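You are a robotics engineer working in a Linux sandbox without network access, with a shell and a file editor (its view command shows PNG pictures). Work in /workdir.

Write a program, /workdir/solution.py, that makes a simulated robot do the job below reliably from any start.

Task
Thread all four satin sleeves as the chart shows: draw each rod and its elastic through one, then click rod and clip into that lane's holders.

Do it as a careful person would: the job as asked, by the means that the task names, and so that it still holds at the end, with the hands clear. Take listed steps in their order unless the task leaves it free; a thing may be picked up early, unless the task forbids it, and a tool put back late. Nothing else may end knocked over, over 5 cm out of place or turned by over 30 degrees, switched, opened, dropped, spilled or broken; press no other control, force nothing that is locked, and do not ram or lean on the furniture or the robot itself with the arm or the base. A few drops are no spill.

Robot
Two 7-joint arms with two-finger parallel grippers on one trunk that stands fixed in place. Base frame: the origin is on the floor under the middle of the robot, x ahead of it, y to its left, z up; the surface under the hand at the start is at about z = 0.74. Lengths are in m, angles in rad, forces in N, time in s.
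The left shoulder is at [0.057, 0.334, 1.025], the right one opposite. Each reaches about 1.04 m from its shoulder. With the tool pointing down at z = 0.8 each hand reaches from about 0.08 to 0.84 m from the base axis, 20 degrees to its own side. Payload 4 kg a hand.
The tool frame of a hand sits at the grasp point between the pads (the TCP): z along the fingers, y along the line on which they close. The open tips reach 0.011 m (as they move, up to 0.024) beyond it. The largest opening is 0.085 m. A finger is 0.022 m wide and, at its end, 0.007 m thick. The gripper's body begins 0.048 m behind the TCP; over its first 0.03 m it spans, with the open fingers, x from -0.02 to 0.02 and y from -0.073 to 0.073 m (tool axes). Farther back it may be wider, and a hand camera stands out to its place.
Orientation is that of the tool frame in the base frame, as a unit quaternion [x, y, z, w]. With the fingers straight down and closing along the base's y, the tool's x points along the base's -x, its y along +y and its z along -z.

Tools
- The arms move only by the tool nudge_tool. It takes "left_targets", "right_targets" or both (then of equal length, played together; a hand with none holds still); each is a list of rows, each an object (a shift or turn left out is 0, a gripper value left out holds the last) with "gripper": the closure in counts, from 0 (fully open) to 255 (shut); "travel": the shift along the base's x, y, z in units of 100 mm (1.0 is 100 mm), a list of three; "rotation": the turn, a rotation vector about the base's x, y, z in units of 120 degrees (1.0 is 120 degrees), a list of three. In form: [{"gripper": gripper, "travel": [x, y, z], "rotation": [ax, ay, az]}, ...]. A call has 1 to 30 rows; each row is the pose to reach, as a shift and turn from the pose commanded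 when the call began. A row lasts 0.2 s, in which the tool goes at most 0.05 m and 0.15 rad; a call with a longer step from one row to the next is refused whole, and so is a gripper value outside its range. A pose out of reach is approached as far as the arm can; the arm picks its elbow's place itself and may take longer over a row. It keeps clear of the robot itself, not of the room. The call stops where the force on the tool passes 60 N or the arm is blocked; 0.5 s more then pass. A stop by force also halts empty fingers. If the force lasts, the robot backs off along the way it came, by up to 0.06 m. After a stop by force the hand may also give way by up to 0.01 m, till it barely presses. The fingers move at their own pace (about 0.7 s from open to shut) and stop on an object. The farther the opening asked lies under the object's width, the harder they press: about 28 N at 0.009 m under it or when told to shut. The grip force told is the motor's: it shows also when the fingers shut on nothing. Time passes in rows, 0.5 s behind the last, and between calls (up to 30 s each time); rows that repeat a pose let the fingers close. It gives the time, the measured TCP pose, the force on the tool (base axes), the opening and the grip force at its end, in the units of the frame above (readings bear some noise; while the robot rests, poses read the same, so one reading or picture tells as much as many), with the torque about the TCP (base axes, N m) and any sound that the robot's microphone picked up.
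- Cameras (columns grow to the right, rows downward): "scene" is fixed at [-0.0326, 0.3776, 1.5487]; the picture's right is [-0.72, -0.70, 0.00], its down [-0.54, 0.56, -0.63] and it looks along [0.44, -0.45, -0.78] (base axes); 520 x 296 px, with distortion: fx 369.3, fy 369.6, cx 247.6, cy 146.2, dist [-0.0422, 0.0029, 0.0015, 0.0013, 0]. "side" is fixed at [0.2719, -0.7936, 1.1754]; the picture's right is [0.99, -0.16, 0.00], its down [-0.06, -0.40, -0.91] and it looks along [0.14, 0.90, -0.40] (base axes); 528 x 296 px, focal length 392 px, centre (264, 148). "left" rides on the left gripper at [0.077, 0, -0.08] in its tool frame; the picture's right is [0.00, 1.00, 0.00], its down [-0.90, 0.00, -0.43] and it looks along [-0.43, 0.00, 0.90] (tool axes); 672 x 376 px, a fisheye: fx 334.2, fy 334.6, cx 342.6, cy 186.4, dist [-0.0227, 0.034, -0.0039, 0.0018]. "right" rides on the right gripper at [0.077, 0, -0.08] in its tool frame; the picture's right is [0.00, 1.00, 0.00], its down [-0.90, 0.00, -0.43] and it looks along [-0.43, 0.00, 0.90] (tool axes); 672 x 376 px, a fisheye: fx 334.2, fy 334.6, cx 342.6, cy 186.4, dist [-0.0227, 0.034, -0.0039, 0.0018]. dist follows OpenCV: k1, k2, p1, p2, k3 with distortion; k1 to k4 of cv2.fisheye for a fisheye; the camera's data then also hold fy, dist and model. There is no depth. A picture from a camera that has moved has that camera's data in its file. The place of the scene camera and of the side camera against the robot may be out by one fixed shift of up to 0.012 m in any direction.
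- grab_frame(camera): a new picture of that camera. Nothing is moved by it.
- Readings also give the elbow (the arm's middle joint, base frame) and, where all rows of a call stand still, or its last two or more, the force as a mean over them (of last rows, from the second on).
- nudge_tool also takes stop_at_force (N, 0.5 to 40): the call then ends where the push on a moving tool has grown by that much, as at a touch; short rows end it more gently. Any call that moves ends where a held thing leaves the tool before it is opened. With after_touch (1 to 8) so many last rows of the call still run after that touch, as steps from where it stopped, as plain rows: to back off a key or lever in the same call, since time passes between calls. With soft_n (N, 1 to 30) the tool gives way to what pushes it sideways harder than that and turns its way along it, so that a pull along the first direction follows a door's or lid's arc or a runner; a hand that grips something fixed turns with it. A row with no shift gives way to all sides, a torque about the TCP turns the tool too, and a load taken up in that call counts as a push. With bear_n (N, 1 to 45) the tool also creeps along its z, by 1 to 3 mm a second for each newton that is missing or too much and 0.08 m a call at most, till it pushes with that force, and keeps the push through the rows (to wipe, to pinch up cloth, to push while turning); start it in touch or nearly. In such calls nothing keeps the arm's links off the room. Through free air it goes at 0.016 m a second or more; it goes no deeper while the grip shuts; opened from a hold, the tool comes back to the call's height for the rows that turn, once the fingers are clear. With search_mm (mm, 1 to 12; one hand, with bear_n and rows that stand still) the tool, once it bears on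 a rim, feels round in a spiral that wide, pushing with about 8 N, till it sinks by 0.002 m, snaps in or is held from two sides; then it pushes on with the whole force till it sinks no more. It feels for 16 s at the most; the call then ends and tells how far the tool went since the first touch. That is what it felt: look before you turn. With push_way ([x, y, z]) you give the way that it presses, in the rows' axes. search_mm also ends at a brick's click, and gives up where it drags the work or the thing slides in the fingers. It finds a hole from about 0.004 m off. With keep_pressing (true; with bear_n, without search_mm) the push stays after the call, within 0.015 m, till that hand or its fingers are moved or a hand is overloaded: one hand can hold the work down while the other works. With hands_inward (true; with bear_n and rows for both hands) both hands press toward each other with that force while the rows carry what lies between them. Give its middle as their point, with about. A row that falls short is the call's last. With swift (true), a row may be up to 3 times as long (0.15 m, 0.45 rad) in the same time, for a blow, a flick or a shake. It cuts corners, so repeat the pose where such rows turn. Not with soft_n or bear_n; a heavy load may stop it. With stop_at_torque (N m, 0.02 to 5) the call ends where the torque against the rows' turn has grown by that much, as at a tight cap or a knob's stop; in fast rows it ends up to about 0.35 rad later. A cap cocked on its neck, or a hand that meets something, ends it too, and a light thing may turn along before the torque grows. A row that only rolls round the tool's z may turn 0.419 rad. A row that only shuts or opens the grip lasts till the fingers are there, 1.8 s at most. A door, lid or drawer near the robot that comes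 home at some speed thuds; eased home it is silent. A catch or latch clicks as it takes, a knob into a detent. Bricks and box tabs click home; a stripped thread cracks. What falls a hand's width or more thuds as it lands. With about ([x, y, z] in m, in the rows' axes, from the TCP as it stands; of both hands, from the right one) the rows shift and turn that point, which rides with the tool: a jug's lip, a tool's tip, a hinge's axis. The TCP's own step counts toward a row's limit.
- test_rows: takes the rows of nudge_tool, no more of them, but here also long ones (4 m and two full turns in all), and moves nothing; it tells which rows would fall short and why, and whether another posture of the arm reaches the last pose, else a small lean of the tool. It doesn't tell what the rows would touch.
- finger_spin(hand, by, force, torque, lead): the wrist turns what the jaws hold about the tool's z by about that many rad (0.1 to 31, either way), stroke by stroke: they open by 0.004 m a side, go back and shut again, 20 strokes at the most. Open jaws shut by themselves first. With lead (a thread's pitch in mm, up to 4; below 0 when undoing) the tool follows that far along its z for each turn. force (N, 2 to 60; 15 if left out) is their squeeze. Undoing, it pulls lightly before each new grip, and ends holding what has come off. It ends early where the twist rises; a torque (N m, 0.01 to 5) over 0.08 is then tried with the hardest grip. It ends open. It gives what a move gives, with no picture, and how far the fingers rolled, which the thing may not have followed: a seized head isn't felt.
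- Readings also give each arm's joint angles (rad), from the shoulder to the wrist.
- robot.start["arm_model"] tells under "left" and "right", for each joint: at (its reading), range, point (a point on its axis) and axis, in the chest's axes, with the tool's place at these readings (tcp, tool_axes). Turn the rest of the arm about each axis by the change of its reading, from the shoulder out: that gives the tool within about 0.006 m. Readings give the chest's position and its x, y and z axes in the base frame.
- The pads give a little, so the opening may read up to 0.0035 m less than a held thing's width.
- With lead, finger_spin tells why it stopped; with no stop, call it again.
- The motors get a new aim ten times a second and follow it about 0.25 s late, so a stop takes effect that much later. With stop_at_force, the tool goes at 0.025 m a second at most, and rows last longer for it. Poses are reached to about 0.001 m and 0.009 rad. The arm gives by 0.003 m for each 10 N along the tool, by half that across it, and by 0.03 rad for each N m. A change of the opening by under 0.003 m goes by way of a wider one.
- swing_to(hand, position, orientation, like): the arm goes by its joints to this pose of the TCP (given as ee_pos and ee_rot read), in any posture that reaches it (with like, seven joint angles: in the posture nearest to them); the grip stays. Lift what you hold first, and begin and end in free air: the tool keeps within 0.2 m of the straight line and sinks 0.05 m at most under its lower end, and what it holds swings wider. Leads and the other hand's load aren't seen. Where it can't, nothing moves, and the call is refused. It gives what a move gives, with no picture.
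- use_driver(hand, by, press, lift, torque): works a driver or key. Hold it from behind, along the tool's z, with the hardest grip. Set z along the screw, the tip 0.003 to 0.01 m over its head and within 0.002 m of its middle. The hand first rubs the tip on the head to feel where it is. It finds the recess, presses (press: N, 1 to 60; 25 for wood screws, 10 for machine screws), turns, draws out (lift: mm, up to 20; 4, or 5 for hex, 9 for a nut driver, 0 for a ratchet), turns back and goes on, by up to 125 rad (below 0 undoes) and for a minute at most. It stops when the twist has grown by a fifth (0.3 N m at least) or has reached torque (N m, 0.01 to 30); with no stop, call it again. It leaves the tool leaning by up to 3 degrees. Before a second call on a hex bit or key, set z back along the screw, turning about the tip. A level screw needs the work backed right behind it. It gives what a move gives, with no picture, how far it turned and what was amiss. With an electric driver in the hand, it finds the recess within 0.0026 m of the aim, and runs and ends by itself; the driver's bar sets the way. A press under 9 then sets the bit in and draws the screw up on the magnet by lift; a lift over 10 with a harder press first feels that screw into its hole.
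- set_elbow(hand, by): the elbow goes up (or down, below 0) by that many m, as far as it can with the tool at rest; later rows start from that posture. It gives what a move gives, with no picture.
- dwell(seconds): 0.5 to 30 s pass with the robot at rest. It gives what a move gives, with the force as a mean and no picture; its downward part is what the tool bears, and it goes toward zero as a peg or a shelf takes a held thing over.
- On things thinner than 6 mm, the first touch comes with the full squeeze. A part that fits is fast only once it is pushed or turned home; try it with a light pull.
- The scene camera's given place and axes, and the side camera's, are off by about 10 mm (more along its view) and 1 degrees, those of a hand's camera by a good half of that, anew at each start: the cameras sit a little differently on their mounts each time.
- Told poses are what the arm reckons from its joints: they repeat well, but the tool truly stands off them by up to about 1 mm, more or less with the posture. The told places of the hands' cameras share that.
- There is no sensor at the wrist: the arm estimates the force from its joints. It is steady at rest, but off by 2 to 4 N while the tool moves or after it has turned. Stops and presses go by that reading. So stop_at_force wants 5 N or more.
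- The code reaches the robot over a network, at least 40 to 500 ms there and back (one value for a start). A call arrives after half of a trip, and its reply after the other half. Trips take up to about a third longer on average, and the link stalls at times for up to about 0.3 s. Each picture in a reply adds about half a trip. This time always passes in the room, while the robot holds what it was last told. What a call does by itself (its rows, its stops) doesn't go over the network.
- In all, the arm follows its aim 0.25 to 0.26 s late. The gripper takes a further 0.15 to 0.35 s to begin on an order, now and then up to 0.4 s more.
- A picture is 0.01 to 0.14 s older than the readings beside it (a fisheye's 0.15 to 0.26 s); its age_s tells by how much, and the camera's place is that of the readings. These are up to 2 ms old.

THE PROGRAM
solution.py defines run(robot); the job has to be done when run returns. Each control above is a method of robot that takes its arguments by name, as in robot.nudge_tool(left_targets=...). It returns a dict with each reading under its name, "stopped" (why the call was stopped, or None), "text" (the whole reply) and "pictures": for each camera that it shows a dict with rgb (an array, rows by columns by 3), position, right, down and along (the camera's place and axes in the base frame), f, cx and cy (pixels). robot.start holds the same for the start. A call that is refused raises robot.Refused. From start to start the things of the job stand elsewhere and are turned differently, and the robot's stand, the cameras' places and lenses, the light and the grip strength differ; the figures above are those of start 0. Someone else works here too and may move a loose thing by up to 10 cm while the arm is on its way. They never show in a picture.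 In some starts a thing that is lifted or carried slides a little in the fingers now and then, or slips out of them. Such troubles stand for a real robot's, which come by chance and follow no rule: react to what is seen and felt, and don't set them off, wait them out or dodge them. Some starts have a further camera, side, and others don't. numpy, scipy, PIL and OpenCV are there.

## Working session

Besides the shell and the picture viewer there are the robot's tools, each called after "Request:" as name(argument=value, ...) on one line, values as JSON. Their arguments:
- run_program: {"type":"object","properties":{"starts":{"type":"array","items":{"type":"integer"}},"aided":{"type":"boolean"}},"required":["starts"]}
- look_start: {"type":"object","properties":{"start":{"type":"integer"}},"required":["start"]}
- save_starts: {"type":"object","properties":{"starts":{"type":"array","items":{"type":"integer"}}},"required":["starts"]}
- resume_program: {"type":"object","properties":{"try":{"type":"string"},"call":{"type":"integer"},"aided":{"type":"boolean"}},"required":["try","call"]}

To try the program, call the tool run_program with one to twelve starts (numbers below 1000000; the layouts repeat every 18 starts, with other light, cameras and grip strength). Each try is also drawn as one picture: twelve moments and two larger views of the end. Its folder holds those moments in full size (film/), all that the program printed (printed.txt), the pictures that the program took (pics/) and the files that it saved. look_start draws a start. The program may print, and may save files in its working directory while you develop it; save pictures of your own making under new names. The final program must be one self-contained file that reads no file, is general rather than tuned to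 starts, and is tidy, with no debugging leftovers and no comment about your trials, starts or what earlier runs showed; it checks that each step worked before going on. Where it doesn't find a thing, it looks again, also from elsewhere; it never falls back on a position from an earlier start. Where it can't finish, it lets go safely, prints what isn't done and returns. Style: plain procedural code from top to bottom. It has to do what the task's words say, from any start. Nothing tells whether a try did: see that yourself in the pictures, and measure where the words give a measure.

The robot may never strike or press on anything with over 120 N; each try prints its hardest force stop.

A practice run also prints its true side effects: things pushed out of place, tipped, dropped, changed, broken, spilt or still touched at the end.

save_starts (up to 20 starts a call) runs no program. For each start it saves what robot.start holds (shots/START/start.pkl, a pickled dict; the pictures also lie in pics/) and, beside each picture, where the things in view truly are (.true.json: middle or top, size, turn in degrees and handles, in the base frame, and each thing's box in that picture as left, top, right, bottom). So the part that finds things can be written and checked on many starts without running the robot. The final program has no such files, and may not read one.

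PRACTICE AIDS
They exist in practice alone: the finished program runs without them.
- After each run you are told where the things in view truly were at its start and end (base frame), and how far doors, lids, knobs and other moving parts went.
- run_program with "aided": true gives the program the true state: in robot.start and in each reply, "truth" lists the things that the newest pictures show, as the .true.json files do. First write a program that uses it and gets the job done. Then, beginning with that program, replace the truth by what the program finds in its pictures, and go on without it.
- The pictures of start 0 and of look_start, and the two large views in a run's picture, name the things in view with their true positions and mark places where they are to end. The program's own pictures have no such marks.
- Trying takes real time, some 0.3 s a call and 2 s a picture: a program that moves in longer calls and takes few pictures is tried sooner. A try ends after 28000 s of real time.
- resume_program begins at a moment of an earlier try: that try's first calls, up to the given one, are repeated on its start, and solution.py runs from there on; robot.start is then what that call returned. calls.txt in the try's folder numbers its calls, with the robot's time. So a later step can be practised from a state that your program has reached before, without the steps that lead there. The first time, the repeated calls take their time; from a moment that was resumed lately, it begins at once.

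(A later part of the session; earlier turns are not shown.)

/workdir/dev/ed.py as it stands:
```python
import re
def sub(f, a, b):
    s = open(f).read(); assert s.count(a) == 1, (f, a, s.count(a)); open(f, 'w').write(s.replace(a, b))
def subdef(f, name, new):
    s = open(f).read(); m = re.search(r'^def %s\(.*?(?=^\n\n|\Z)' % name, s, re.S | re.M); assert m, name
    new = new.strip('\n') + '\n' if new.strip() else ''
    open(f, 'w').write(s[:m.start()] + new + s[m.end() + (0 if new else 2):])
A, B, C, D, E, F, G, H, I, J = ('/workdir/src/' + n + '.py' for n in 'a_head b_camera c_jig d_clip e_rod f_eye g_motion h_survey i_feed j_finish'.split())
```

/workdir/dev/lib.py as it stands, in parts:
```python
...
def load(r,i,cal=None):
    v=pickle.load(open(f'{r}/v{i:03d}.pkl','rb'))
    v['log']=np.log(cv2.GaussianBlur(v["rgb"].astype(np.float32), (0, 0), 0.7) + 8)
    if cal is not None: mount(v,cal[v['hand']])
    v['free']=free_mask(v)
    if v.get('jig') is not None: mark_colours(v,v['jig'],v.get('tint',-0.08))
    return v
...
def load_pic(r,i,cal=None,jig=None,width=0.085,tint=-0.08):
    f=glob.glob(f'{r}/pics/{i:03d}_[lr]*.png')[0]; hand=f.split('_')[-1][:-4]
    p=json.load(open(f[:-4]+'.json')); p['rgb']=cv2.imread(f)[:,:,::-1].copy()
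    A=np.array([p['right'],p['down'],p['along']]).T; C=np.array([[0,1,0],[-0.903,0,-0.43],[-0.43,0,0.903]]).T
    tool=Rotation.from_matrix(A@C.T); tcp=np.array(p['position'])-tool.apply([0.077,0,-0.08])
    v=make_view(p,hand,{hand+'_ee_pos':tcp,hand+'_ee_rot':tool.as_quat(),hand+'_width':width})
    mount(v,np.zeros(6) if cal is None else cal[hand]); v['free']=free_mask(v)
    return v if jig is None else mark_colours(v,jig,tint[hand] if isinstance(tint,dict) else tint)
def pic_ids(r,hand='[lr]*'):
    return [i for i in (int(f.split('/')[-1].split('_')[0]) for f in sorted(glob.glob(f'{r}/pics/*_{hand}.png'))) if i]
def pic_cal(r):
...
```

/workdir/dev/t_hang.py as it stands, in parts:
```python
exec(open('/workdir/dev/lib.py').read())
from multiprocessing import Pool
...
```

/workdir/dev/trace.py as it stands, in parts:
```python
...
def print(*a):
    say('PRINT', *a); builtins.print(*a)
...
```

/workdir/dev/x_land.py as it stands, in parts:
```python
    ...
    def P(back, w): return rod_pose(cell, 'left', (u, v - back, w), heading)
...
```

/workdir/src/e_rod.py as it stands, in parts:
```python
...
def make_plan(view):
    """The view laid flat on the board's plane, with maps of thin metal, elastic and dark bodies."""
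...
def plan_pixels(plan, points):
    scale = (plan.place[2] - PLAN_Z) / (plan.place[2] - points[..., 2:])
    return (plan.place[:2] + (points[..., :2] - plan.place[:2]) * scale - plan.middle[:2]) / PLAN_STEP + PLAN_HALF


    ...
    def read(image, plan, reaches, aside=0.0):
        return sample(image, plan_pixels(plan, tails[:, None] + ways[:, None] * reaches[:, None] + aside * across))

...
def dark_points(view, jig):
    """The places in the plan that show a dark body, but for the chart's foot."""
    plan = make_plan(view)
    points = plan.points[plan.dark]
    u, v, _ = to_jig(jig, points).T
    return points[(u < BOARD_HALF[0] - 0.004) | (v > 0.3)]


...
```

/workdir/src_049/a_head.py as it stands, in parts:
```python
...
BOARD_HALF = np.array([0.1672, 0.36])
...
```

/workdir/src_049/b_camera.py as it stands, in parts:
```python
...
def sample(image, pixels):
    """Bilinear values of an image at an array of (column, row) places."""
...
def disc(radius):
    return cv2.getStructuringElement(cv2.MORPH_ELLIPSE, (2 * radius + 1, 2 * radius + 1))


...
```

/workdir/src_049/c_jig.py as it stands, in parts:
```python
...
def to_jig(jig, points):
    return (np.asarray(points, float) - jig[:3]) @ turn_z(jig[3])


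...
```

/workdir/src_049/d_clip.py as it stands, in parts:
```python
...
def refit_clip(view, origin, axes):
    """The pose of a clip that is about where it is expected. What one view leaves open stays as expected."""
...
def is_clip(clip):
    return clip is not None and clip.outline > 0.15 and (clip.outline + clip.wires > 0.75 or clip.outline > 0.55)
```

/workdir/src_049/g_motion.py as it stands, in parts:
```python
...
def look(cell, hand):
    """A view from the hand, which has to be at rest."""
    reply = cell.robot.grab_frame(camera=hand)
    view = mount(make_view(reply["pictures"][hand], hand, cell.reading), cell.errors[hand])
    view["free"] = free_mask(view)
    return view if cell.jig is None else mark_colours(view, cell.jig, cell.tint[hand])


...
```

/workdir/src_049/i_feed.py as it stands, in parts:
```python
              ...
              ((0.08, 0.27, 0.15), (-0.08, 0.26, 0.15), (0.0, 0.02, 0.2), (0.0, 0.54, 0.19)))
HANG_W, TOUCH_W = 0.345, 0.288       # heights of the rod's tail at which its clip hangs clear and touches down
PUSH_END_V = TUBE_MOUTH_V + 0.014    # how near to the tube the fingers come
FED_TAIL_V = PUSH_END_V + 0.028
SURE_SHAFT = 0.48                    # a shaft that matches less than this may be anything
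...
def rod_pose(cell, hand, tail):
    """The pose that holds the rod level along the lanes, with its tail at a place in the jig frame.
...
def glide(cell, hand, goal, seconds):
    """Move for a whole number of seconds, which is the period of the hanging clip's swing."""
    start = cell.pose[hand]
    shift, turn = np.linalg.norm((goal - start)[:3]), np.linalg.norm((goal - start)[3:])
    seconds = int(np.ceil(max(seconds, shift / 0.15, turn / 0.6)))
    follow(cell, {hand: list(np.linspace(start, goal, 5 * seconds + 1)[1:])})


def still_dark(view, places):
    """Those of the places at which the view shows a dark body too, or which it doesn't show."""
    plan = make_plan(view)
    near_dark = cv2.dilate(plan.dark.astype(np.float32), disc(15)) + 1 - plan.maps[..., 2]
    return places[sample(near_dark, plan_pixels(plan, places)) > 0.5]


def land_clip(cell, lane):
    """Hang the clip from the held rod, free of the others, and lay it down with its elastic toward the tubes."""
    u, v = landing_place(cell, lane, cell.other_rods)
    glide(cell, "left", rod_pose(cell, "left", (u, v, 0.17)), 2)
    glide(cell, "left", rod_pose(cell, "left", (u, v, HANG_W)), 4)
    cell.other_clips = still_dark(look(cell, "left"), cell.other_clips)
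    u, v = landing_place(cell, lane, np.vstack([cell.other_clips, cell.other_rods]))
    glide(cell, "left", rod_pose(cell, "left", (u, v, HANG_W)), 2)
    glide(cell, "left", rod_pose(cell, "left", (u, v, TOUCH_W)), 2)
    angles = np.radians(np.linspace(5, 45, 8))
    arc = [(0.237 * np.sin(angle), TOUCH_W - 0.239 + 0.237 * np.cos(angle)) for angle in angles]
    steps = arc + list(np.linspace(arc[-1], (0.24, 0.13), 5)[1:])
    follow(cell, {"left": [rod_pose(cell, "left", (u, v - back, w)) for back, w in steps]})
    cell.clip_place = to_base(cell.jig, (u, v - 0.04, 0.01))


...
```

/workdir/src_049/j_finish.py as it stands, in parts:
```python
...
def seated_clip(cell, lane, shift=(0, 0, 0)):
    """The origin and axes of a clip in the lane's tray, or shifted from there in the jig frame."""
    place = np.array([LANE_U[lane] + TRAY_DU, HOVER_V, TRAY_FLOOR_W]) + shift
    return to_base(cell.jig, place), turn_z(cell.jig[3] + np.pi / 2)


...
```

View /workdir/v/m.png

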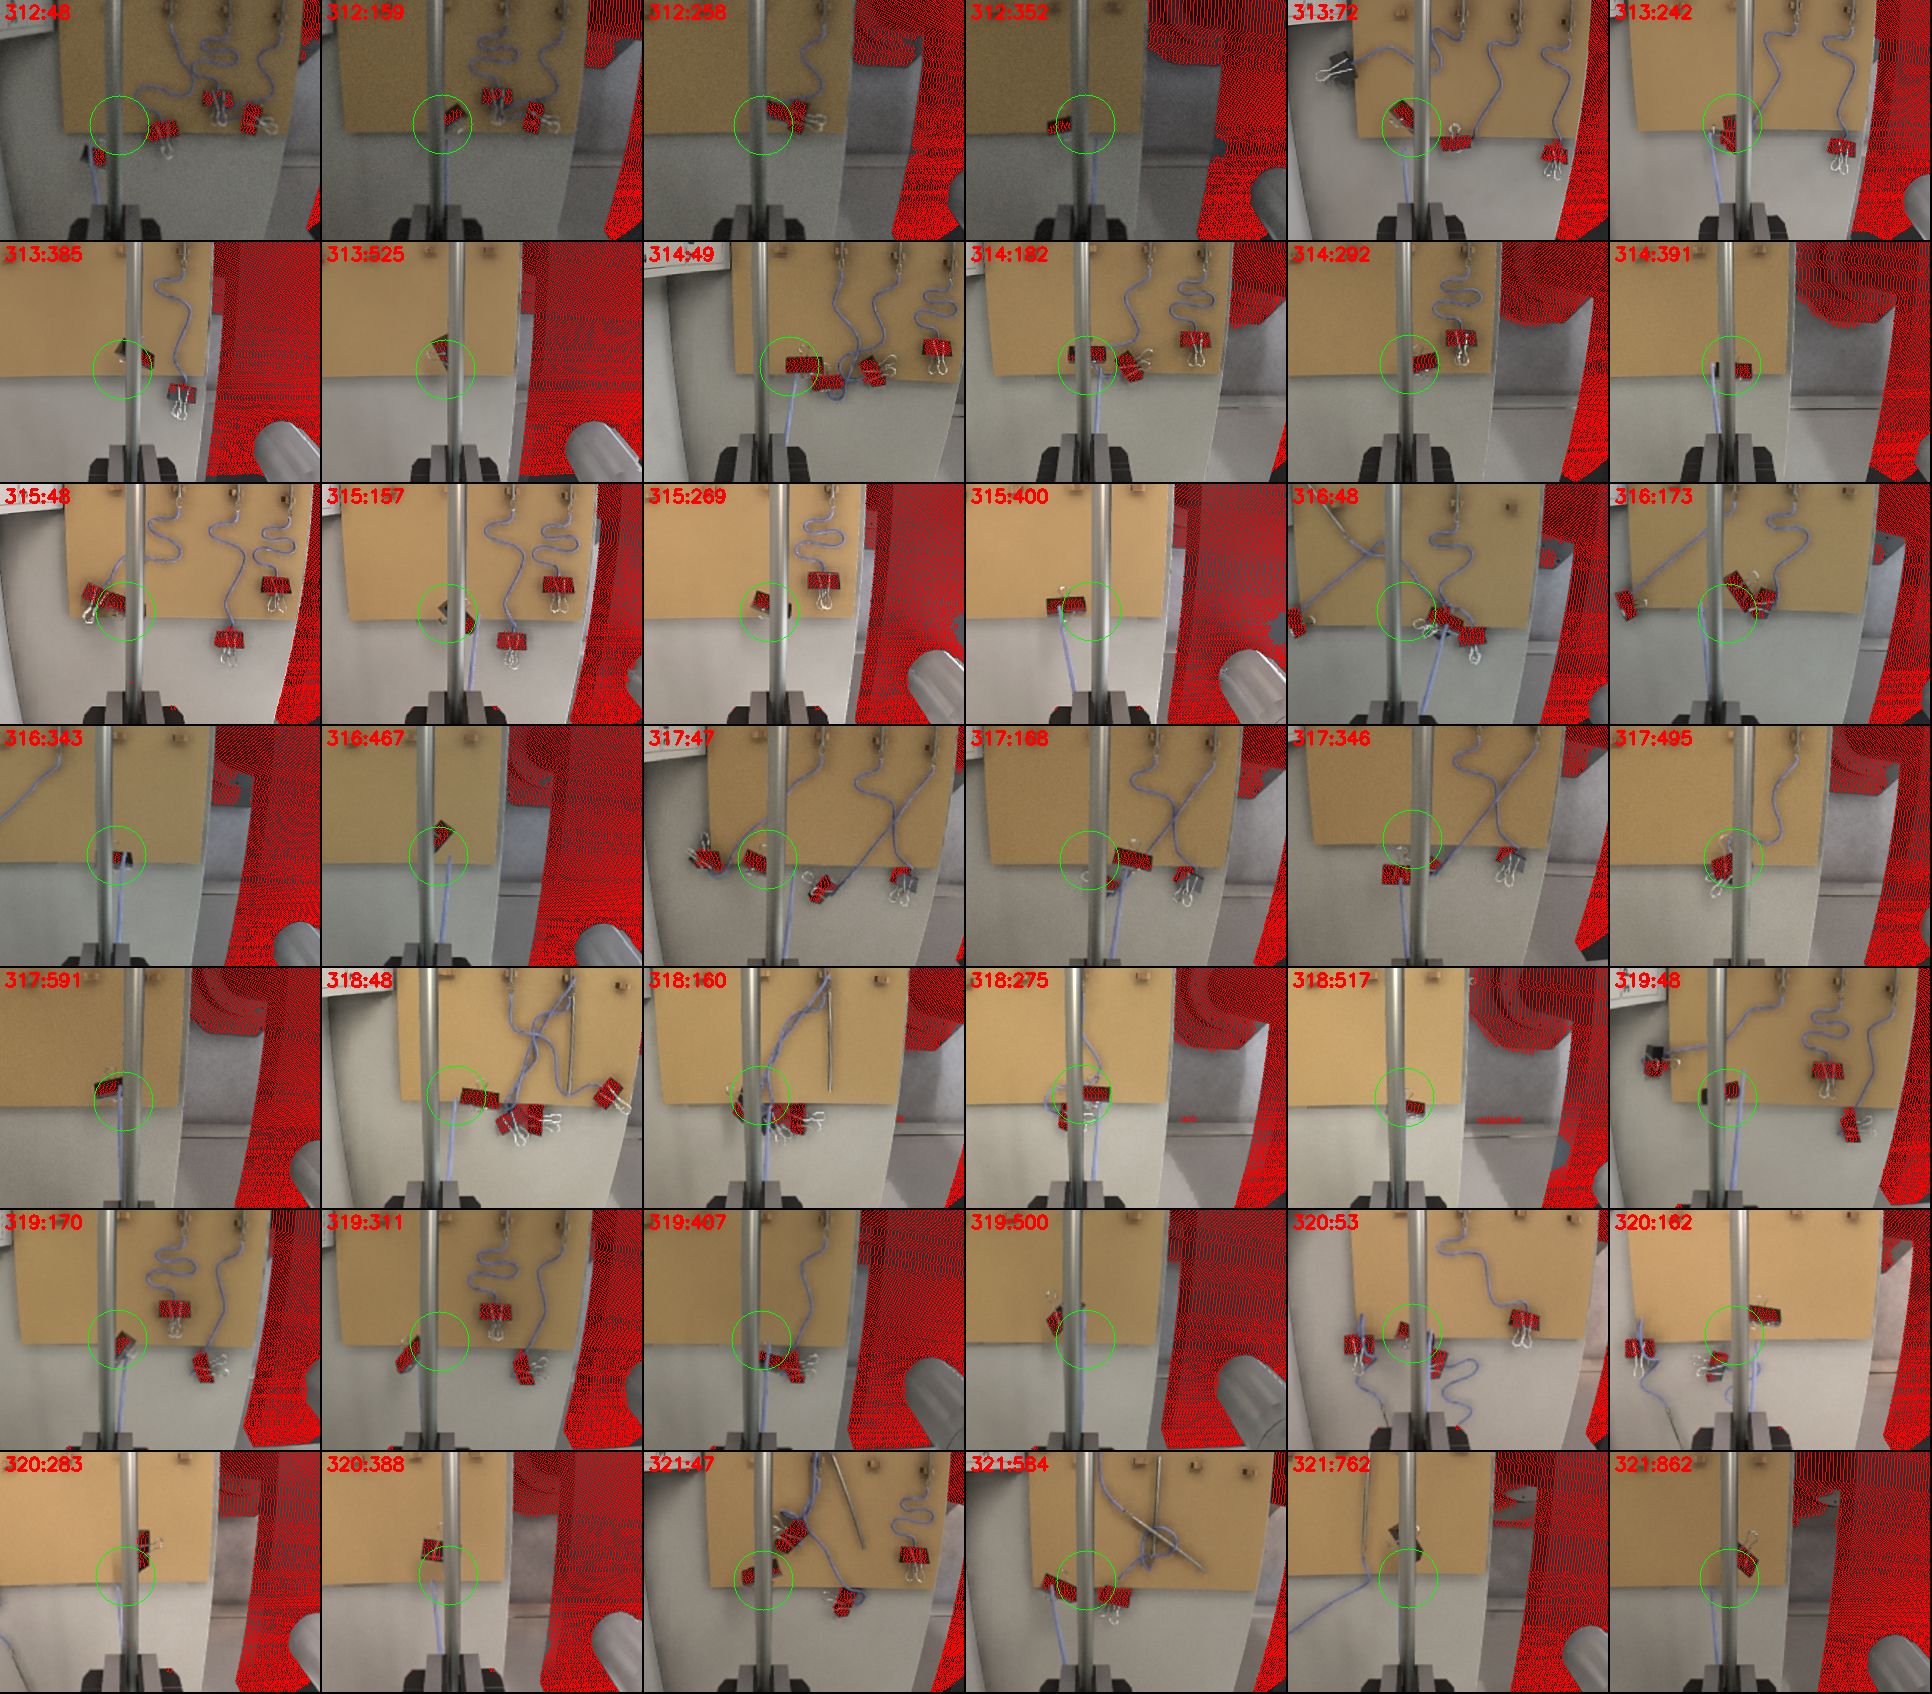

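```bash
cd /workdir; cat dev/build.sh dev/final.sh; python - <<'EOF'
import sys; sys.path.insert(0,'/workdir/dev')
from ed import *
sub(I,'''HANG_W, TOUCH_W = 0.345, 0.288       # heights of the rod's tail at which its clip hangs clear and touches down
''','''HANG_W, TOUCH_W = 0.345, 0.288       # heights of the rod's tail at which its clip hangs clear and touches down
LOOK_BACK_V = 0.395                  # with the tail here, the hanging clip shows beyond the board's end
''')
sub(I,'''    cell.other_clips = still_dark(look(cell, "left"), cell.other_clips)
''','''    glide(cell, "left", rod_pose(cell, "left", (u, LOOK_BACK_V, HANG_W)), 2)
    cell.other_clips = lying_clips(look(cell, "left"), cell.jig, cell.other_clips)
''')
subdef(I,'still_dark','''def lying_clips(view, jig, earlier):
    """The places of dark bodies on the board, and those of the earlier places that are still dark or are hidden."""
    plan, fresh = make_plan(view), dark_points(view, jig)[::9]
    near_dark = cv2.dilate(plan.dark.astype(np.float32), disc(15)) + 1 - plan.maps[..., 2]
    on_board = np.all(np.abs(to_jig(jig, fresh)[:, :2]) < BOARD_HALF, axis=1)
    return np.vstack([fresh[on_board], earlier[sample(near_dark, plan_pixels(plan, earlier)) > 0.5]])
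''')
EOF
cat > dev/t_tray.py <<'EOF'
exec(open('/workdir/dev/lib.py').read())
from multiprocessing import Pool
def one(r):
    j,e,t=pic_cal(r); cell=SimpleNamespace(jig=j); out=[]
    for i in sorted(pic_ids(r,'left')):
        p=json.load(open(glob.glob(f'{r}/pics/{i:03d}_left.json')[0]))
        u,v,w=to_jig(j,np.array(p['position']))
        if i<27 or not (0.18<w<0.29 and v<0.1 and abs(u)<0.16): continue
        view=load_pic(r,i,e,j,tint=t); row=f'{r[-3:]}:{i:3d} u{u:+.2f} v{v:+.2f} w{w:.2f} '
        for lane in range(4):
            o,a=seated_clip(cell,lane); c=refit_clip(view,o,a)
            row+=f'| {"Y" if is_clip(c) else "."} {c.outline:5.2f} {c.wires:5.2f} {1000*np.linalg.norm(c.origin-o):4.1f} '
        out.append(row)
    return out
if __name__=='__main__':
    with Pool(2) as P: print('\n'.join(sum(P.map(one,sys.argv[1:]),[])))
EOF
time python dev/t_tray.py runs/049_start312 runs/049_start315 runs/049_start318 runs/049_start321
```

```text
#!/bin/bash
# build.sh main.py : development build with tracing
cd /workdir; cat src/[a-y]_*.py dev/trace.py "$@" > solution.py; python -c "import ast;ast.parse(open('/workdir/solution.py').read())"
#!/bin/bash
cd /workdir; cat src/[a-y]_*.py > solution.py; python -c "import solution" && wc -l solution.py
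312: 29 u+0.07 v+0.04 w0.27 | .  0.02 -0.44  2.4 | . -0.00 -0.44  1.4 | . -0.02 -0.44  0.0 | . -0.03 -0.44  1.5 
312: 31 u-0.06 v+0.09 w0.27 | . -0.01 -0.43  0.0 | . -0.00 -0.44  1.2 | .  0.14 -0.42 12.8 | .  0.06 -0.37  7.7 
312: 34 u+0.06 v+0.06 w0.20 | .  0.04 -0.39  0.7 | .  0.08 -0.18 15.3 | . -0.02 -0.42  0.0 | .  0.04 -0.22 11.1 
312: 36 u+0.14 v+0.06 w0.20 | .  0.16 -0.39  2.1 | .  0.04 -0.21  9.4 | .  0.15 -0.42  9.2 | . -0.00 -0.44  0.0 
312:142 u+0.07 v+0.04 w0.27 | .  0.04 -0.44  3.6 | . -0.01 -0.44  1.2 | . -0.03 -0.44  0.0 | Y  0.41  0.57  0.9 
312:144 u-0.06 v+0.09 w0.27 | . -0.01 -0.43  0.0 | . -0.01 -0.44  1.4 | .  0.12 -0.44  8.6 | Y  0.46  0.34  1.1 
312:146 u-0.02 v+0.06 w0.20 | . -0.01 -0.41  1.5 | . -0.00 -0.44  0.0 | .  0.02 -0.43  0.7 | Y  0.47  0.66  1.6 
312:149 u+0.06 v+0.06 w0.20 | .  0.04 -0.41  0.8 | .  0.08 -0.18 15.5 | .  0.11 -0.43  8.7 | Y  0.44  0.79  0.9 
312:242 u+0.07 v+0.04 w0.27 | .  0.02 -0.44  2.4 | . -0.01 -0.44  1.1 | Y  0.40  0.72  1.4 | Y  0.40  0.62  1.3 
312:244 u-0.06 v+0.09 w0.27 | . -0.01 -0.43  0.0 | . -0.00 -0.44  1.3 | Y  0.42  0.69  0.7 | Y  0.46  0.40  1.0 
312:246 u-0.09 v+0.06 w0.20 | . -0.00 -0.42  0.0 | . -0.00 -0.44  0.0 | Y  0.42  0.74  1.6 | Y  0.38  0.43  1.7 
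312:248 u-0.01 v+0.06 w0.20 | . -0.01 -0.41  1.1 | . -0.00 -0.44  0.0 | Y  0.44  0.79  1.4 | Y  0.47  0.66  1.4 
312:336 u+0.07 v+0.04 w0.27 | .  0.02 -0.44  2.5 | Y  0.42  0.56  1.5 | Y  0.42  0.62  0.9 | Y  0.42  0.63  1.0 
312:338 u-0.06 v+0.09 w0.27 | . -0.01 -0.43  0.0 | Y  0.46  0.47  1.1 | Y  0.42  0.65  0.9 | Y  0.45  0.37  1.3 
312:340 u-0.09 v+0.06 w0.20 | . -0.00 -0.42  0.0 | Y  0.45  0.82  1.4 | Y  0.43  0.82  1.4 | Y  0.37  0.49  1.4 
315: 29 u+0.07 v+0.05 w0.27 | .  0.08 -0.35 12.6 | .  0.04 -0.44  6.4 | . -0.01 -0.44  0.0 | . -0.01 -0.44  2.0 
315: 31 u-0.06 v+0.10 w0.27 | . -0.01 -0.43  0.0 | . -0.01 -0.43  0.0 | .  0.16 -0.44 11.3 | .  0.05 -0.18  8.0 
315: 34 u+0.06 v+0.07 w0.20 | .  0.05 -0.37  0.5 | .  0.07 -0.13 12.9 | .  0.10 -0.44  5.4 | .  0.05 -0.17 13.5 
315: 36 u+0.14 v+0.07 w0.20 | .  0.16 -0.27  3.1 | .  0.06 -0.22  8.3 | .  0.13 -0.28 15.1 | . -0.00 -0.44  0.0 
315:140 u+0.07 v+0.05 w0.27 | .  0.06 -0.33 12.9 | . -0.05 -0.44  0.0 | . -0.01 -0.44  0.0 | Y  0.44  0.80  1.2 
315:142 u-0.06 v+0.10 w0.27 | . -0.02 -0.43  0.0 | . -0.01 -0.43  1.7 | .  0.12 -0.44  7.9 | Y  0.62  0.51  0.5 
315:144 u-0.01 v+0.07 w0.20 | .  0.01 -0.44  0.8 | . -0.00 -0.44  0.0 | .  0.14 -0.44  8.5 | Y  0.53  0.60  1.7 
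315:147 u+0.07 v+0.07 w0.20 | .  0.06 -0.36  2.2 | .  0.09 -0.15 15.0 | . -0.02 -0.44  0.0 | Y  0.48  0.91  1.0 
315:252 u+0.07 v+0.04 w0.27 | .  0.07 -0.33 12.1 | . -0.06 -0.44  0.0 | Y  0.31  0.66  1.1 | Y  0.41  0.80  1.3 
315:254 u-0.06 v+0.10 w0.27 | . -0.01 -0.43  0.0 | . -0.01 -0.43  0.0 | Y  0.47  0.82  1.2 | Y  0.60  0.54  1.3 
315:257 u-0.09 v+0.07 w0.20 | . -0.00 -0.44  0.0 | . -0.01 -0.44  0.0 | Y  0.41  0.83  1.2 | Y  0.44  0.51  1.7 
315:259 u-0.01 v+0.07 w0.20 | .  0.13 -0.34 15.8 | . -0.00 -0.44  0.0 | Y  0.44  0.90  1.0 | Y  0.54  0.62  1.9 
315:385 u+0.07 v+0.04 w0.27 | .  0.06 -0.35 11.1 | Y  0.44  0.66  1.6 | Y  0.39  0.73  1.8 | Y  0.42  0.80  1.7 
315:387 u-0.06 v+0.09 w0.27 | . -0.01 -0.43  0.0 | Y  0.49  0.74  0.6 | Y  0.48  0.85  1.1 | Y  0.61  0.51  0.9 
315:389 u-0.09 v+0.06 w0.20 | . -0.01 -0.44  0.0 | Y  0.54  0.85  1.1 | Y  0.43  0.80  1.3 | Y  0.48  0.52  1.8 
318: 30 u+0.07 v+0.04 w0.27 | .  0.06 -0.44  3.4 | . -0.04 -0.44  0.0 | .  0.15 -0.44  9.4 | . -0.00 -0.44  2.4 
318: 32 u-0.06 v+0.09 w0.27 | . -0.01 -0.44  0.0 | . -0.00 -0.44  1.8 | .  0.22 -0.39 16.0 | .  0.01 -0.21  7.7 
318: 35 u+0.06 v+0.06 w0.20 | .  0.06 -0.40  3.0 | .  0.07 -0.15 16.3 | . -0.02 -0.44  0.0 | .  0.01 -0.14 12.5 
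318: 37 u+0.13 v+0.07 w0.20 | .  0.19 -0.36  2.8 | .  0.07 -0.18 11.6 | .  0.19 -0.44  9.2 | . -0.00 -0.44  0.1 
318:143 u+0.07 v+0.04 w0.27 | .  0.06 -0.44  3.5 | . -0.01 -0.44  1.3 | . -0.04 -0.44  0.0 | Y  0.44  0.71  1.5 
318:145 u-0.06 v+0.09 w0.27 | . -0.01 -0.43  0.0 | . -0.00 -0.44  2.0 | .  0.12 -0.44  5.0 | Y  0.54  0.49  1.6 
318:147 u-0.02 v+0.06 w0.20 | .  0.07 -0.44  6.5 | . -0.00 -0.44  0.0 | .  0.19 -0.44  9.4 | Y  0.52  0.62  2.0 
318:149 u+0.06 v+0.06 w0.20 | .  0.07 -0.39  1.8 | .  0.06 -0.14 15.4 | .  0.09 -0.44  7.7 | Y  0.49  0.83  1.3 
318:256 u+0.07 v+0.04 w0.27 | .  0.05 -0.44  2.1 | . -0.01 -0.44  2.2 | Y  0.38  0.68  0.8 | Y  0.43  0.68  1.5 
318:258 u-0.06 v+0.09 w0.27 | . -0.00 -0.43  0.2 | . -0.01 -0.44  1.7 | Y  0.49  0.76  1.5 | Y  0.52  0.48  1.8 
318:501 u+0.07 v+0.04 w0.27 | .  0.07 -0.44  4.2 | Y  0.38  0.60  0.8 | Y  0.38  0.59  0.7 | Y  0.42  0.74  1.0 
318:504 u-0.06 v+0.09 w0.27 | . -0.01 -0.44  0.0 | Y  0.53  0.59  0.7 | Y  0.54  0.69  1.2 | Y  0.52  0.47  1.6 
318:506 u-0.09 v+0.06 w0.20 | . -0.00 -0.44  0.0 | Y  0.50  0.84  0.8 | Y  0.42  0.70  0.9 | Y  0.43  0.57  1.6 
318:508 u-0.01 v+0.07 w0.20 | .  0.02 -0.44  0.9 | Y  0.54  0.82  1.2 | Y  0.40  0.81  1.2 | Y  0.51  0.68  1.7 
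321: 29 u+0.07 v+0.04 w0.27 | .  0.08 -0.35 14.2 | .  0.06 -0.44  7.2 | .  0.10 -0.44  6.4 | . -0.01 -0.44  2.3 
321: 31 u-0.06 v+0.09 w0.27 | . -0.01 -0.44  0.0 | . -0.00 -0.44  1.1 | .  0.20 -0.37 15.9 | .  0.05 -0.21  7.9 
321: 34 u+0.06 v+0.06 w0.20 | .  0.06 -0.37  4.9 | .  0.01 -0.14 15.2 | . -0.04 -0.44  0.0 | .  0.02 -0.14 12.9 
321: 36 u+0.14 v+0.06 w0.20 | .  0.06 -0.36  3.0 | .  0.03 -0.32  3.6 | .  0.21 -0.44  8.3 | . -0.00 -0.44  0.1 
321:239 u+0.10 v-0.00 w0.19 | .  0.06 -0.36  4.4 | .  0.00 -0.20 14.7 | .  0.10 -0.41  7.4 | Y  0.45  0.94  2.4 
321:241 u+0.14 v-0.00 w0.19 | .  0.31 -0.33  8.4 | .  0.02 -0.32  5.3 | .  0.11 -0.40  3.5 | Y  0.42  0.89  2.2 
321:260 u+0.05 v+0.05 w0.19 | .  0.06 -0.37  4.7 | .  0.02 -0.19 14.3 | . -0.04 -0.44  0.0 | .  0.01 -0.16 13.7 
321:262 u+0.13 v+0.05 w0.19 | .  0.07 -0.29  5.8 | .  0.04 -0.35  0.8 | .  0.19 -0.34  9.1 | .  0.01 -0.44  0.0 
321:300 u+0.10 v-0.00 w0.19 | .  0.05 -0.36  3.9 | . -0.00 -0.22 12.1 | .  0.09 -0.42  6.9 | Y  0.39  0.95  2.5 
321:302 u+0.14 v-0.00 w0.19 | .  0.28 -0.33  8.4 | .  0.02 -0.32  5.2 | .  0.10 -0.39  3.6 | Y  0.54  0.93  2.7 
321:319 u+0.10 v+0.01 w0.19 | .  0.04 -0.36  2.7 | .  0.02 -0.18 13.8 | .  0.22 -0.37 10.5 | Y  0.62  0.89 10.1 
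321:321 u+0.14 v+0.01 w0.19 | .  0.34 -0.13 15.6 | .  0.05 -0.35  2.9 | .  0.26 -0.39  6.7 | Y  0.54  0.92 10.2 
321:323 u+0.13 v+0.07 w0.19 | .  0.00  0.00  0.0 | .  0.06 -0.22  9.2 | .  0.20 -0.36  8.8 | Y  0.35  0.88 10.0 
321:325 u+0.08 v+0.08 w0.19 | .  0.00  0.00  0.0 | .  0.00  0.00  0.0 | .  0.18 -0.43  7.5 | Y  0.41  0.82  8.3 
321:341 u+0.05 v+0.05 w0.19 | .  0.07 -0.37  5.3 | .  0.07 -0.44  6.1 | .  0.12 -0.26 18.4 | .  0.04 -0.16 13.3 
321:343 u+0.13 v+0.05 w0.19 | .  0.09 -0.23  9.7 | .  0.06 -0.35  1.2 | .  0.15 -0.35  9.0 | . -0.00 -0.44  0.2 
321:388 u+0.10 v-0.00 w0.19 | .  0.05 -0.36  4.4 | . -0.00 -0.22 12.4 | .  0.25 -0.40  7.7 | Y  0.44  0.94  2.3 
321:390 u+0.14 v-0.00 w0.19 | .  0.30 -0.33  8.4 | .  0.02 -0.32  5.0 | .  0.10 -0.40  3.5 | Y  0.54  0.92  2.5 
321:407 u+0.10 v+0.01 w0.19 | .  0.05 -0.37  2.8 | . -0.01 -0.21 11.6 | .  0.16 -0.39 11.7 | Y  0.69  0.89 10.7 
321:409 u+0.14 v+0.01 w0.19 | .  0.34 -0.09 15.7 | .  0.04 -0.33  3.9 | .  0.12 -0.39  2.9 | Y  0.53  0.89 11.8 
321:411 u+0.14 v+0.04 w0.19 | .  0.00  0.00  2.0 | .  0.06 -0.37  0.9 | .  0.19 -0.36  7.1 | Y  0.46  0.82 13.5 
321:413 u+0.07 v+0.08 w0.19 | .  0.00  0.00  0.0 | .  0.00  0.00  0.0 | .  0.20 -0.43  7.0 | Y  0.39  0.83 11.2 
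321:428 u+0.09 v-0.01 w0.19 | .  0.05 -0.36  4.8 | .  0.04 -0.19 14.9 | .  0.02 -0.42  0.4 | .  0.17  0.40 14.6 
321:430 u+0.14 v-0.01 w0.19 | .  0.28 -0.34  9.0 | .  0.02 -0.31  5.0 | .  0.11 -0.40  4.0 | Y  0.38  0.79 23.2 
321:467 u+0.10 v-0.00 w0.19 | .  0.04 -0.36  3.7 | .  0.04 -0.42  2.0 | .  0.25 -0.39  9.5 | Y  0.47  0.95  3.2 
321:469 u+0.14 v-0.00 w0.19 | .  0.32 -0.33  8.7 | .  0.02 -0.33  4.6 | .  0.27 -0.39  7.4 | Y  0.47  0.93  3.4 
321:488 u+0.05 v+0.05 w0.19 | .  0.07 -0.37  4.7 | .  0.07 -0.44  5.8 | . -0.03 -0.44  0.0 | .  0.00 -0.17 12.1 
321:490 u+0.13 v+0.05 w0.19 | .  0.08 -0.25 10.2 | .  0.05 -0.36  1.1 | .  0.20 -0.36  7.9 | . -0.00 -0.44  0.0 
321:546 u+0.07 v+0.04 w0.27 | .  0.09 -0.34 15.8 | . -0.01 -0.44  1.7 | . -0.03 -0.44  0.0 | Y  0.40  0.86  0.8 
321:548 u-0.06 v+0.09 w0.27 | . -0.01 -0.44  0.0 | . -0.00 -0.44  2.1 | .  0.15 -0.44  9.2 | Y  0.54  0.65  1.2 
321:552 u+0.07 v+0.08 w0.20 | .  0.00  0.00  0.0 | .  0.00 -0.33  0.0 | .  0.14 -0.44  7.7 | Y  0.47  0.92  0.9 
321:569 u+0.07 v+0.04 w0.27 | .  0.03 -0.44  2.2 | .  0.06 -0.44  7.5 | .  0.12 -0.44  6.7 | Y  0.34  0.82  0.7 
321:571 u-0.06 v+0.09 w0.27 | . -0.01 -0.44  0.0 | . -0.01 -0.44  1.0 | .  0.16 -0.44  8.7 | Y  0.49  0.68  0.7 
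321:573 u-0.09 v+0.06 w0.20 | . -0.02 -0.44  0.0 | . -0.00 -0.44  0.0 | .  0.02 -0.39  0.7 | Y  0.32  0.63  0.6 
321:705 u+0.07 v+0.04 w0.27 | .  0.06 -0.44  2.3 | .  0.04 -0.44  6.7 | Y  0.37  0.63  0.9 | Y  0.33  0.84  0.8 
321:707 u-0.06 v+0.09 w0.27 | . -0.01 -0.44  0.1 | . -0.01 -0.44  1.2 | Y  0.42  0.84  0.8 | Y  0.48  0.66  0.8 
321:722 u+0.07 v+0.04 w0.27 | .  0.06 -0.44  0.6 | .  0.06 -0.44  6.4 | Y  0.35  0.78  0.5 | Y  0.36  0.80  0.8 
321:724 u-0.06 v+0.09 w0.27 | . -0.01 -0.44  0.0 | . -0.01 -0.44  1.1 | Y  0.43  0.85  0.7 | Y  0.45  0.67  0.6 
321:745 u+0.07 v+0.04 w0.27 | .  0.07 -0.44  2.9 | .  0.06 -0.44  7.8 | Y  0.29  0.65  0.6 | . -0.01 -0.44  1.5 
321:747 u-0.06 v+0.09 w0.27 | . -0.01 -0.44  0.0 | . -0.01 -0.44  1.2 | Y  0.43  0.72  0.9 | .  0.03 -0.19  8.3 
321:845 u+0.07 v+0.04 w0.27 | .  0.07 -0.44  3.5 | Y  0.39  0.52  1.3 | Y  0.39  0.57  1.4 | . -0.00 -0.44  3.0 
321:847 u-0.06 v+0.09 w0.27 | . -0.01 -0.44  0.0 | Y  0.52  0.69  1.1 | Y  0.45  0.76  1.3 | .  0.04 -0.27  7.9 
real	0m28.510s
user	0m41.553s
sys	0m1.188s
```

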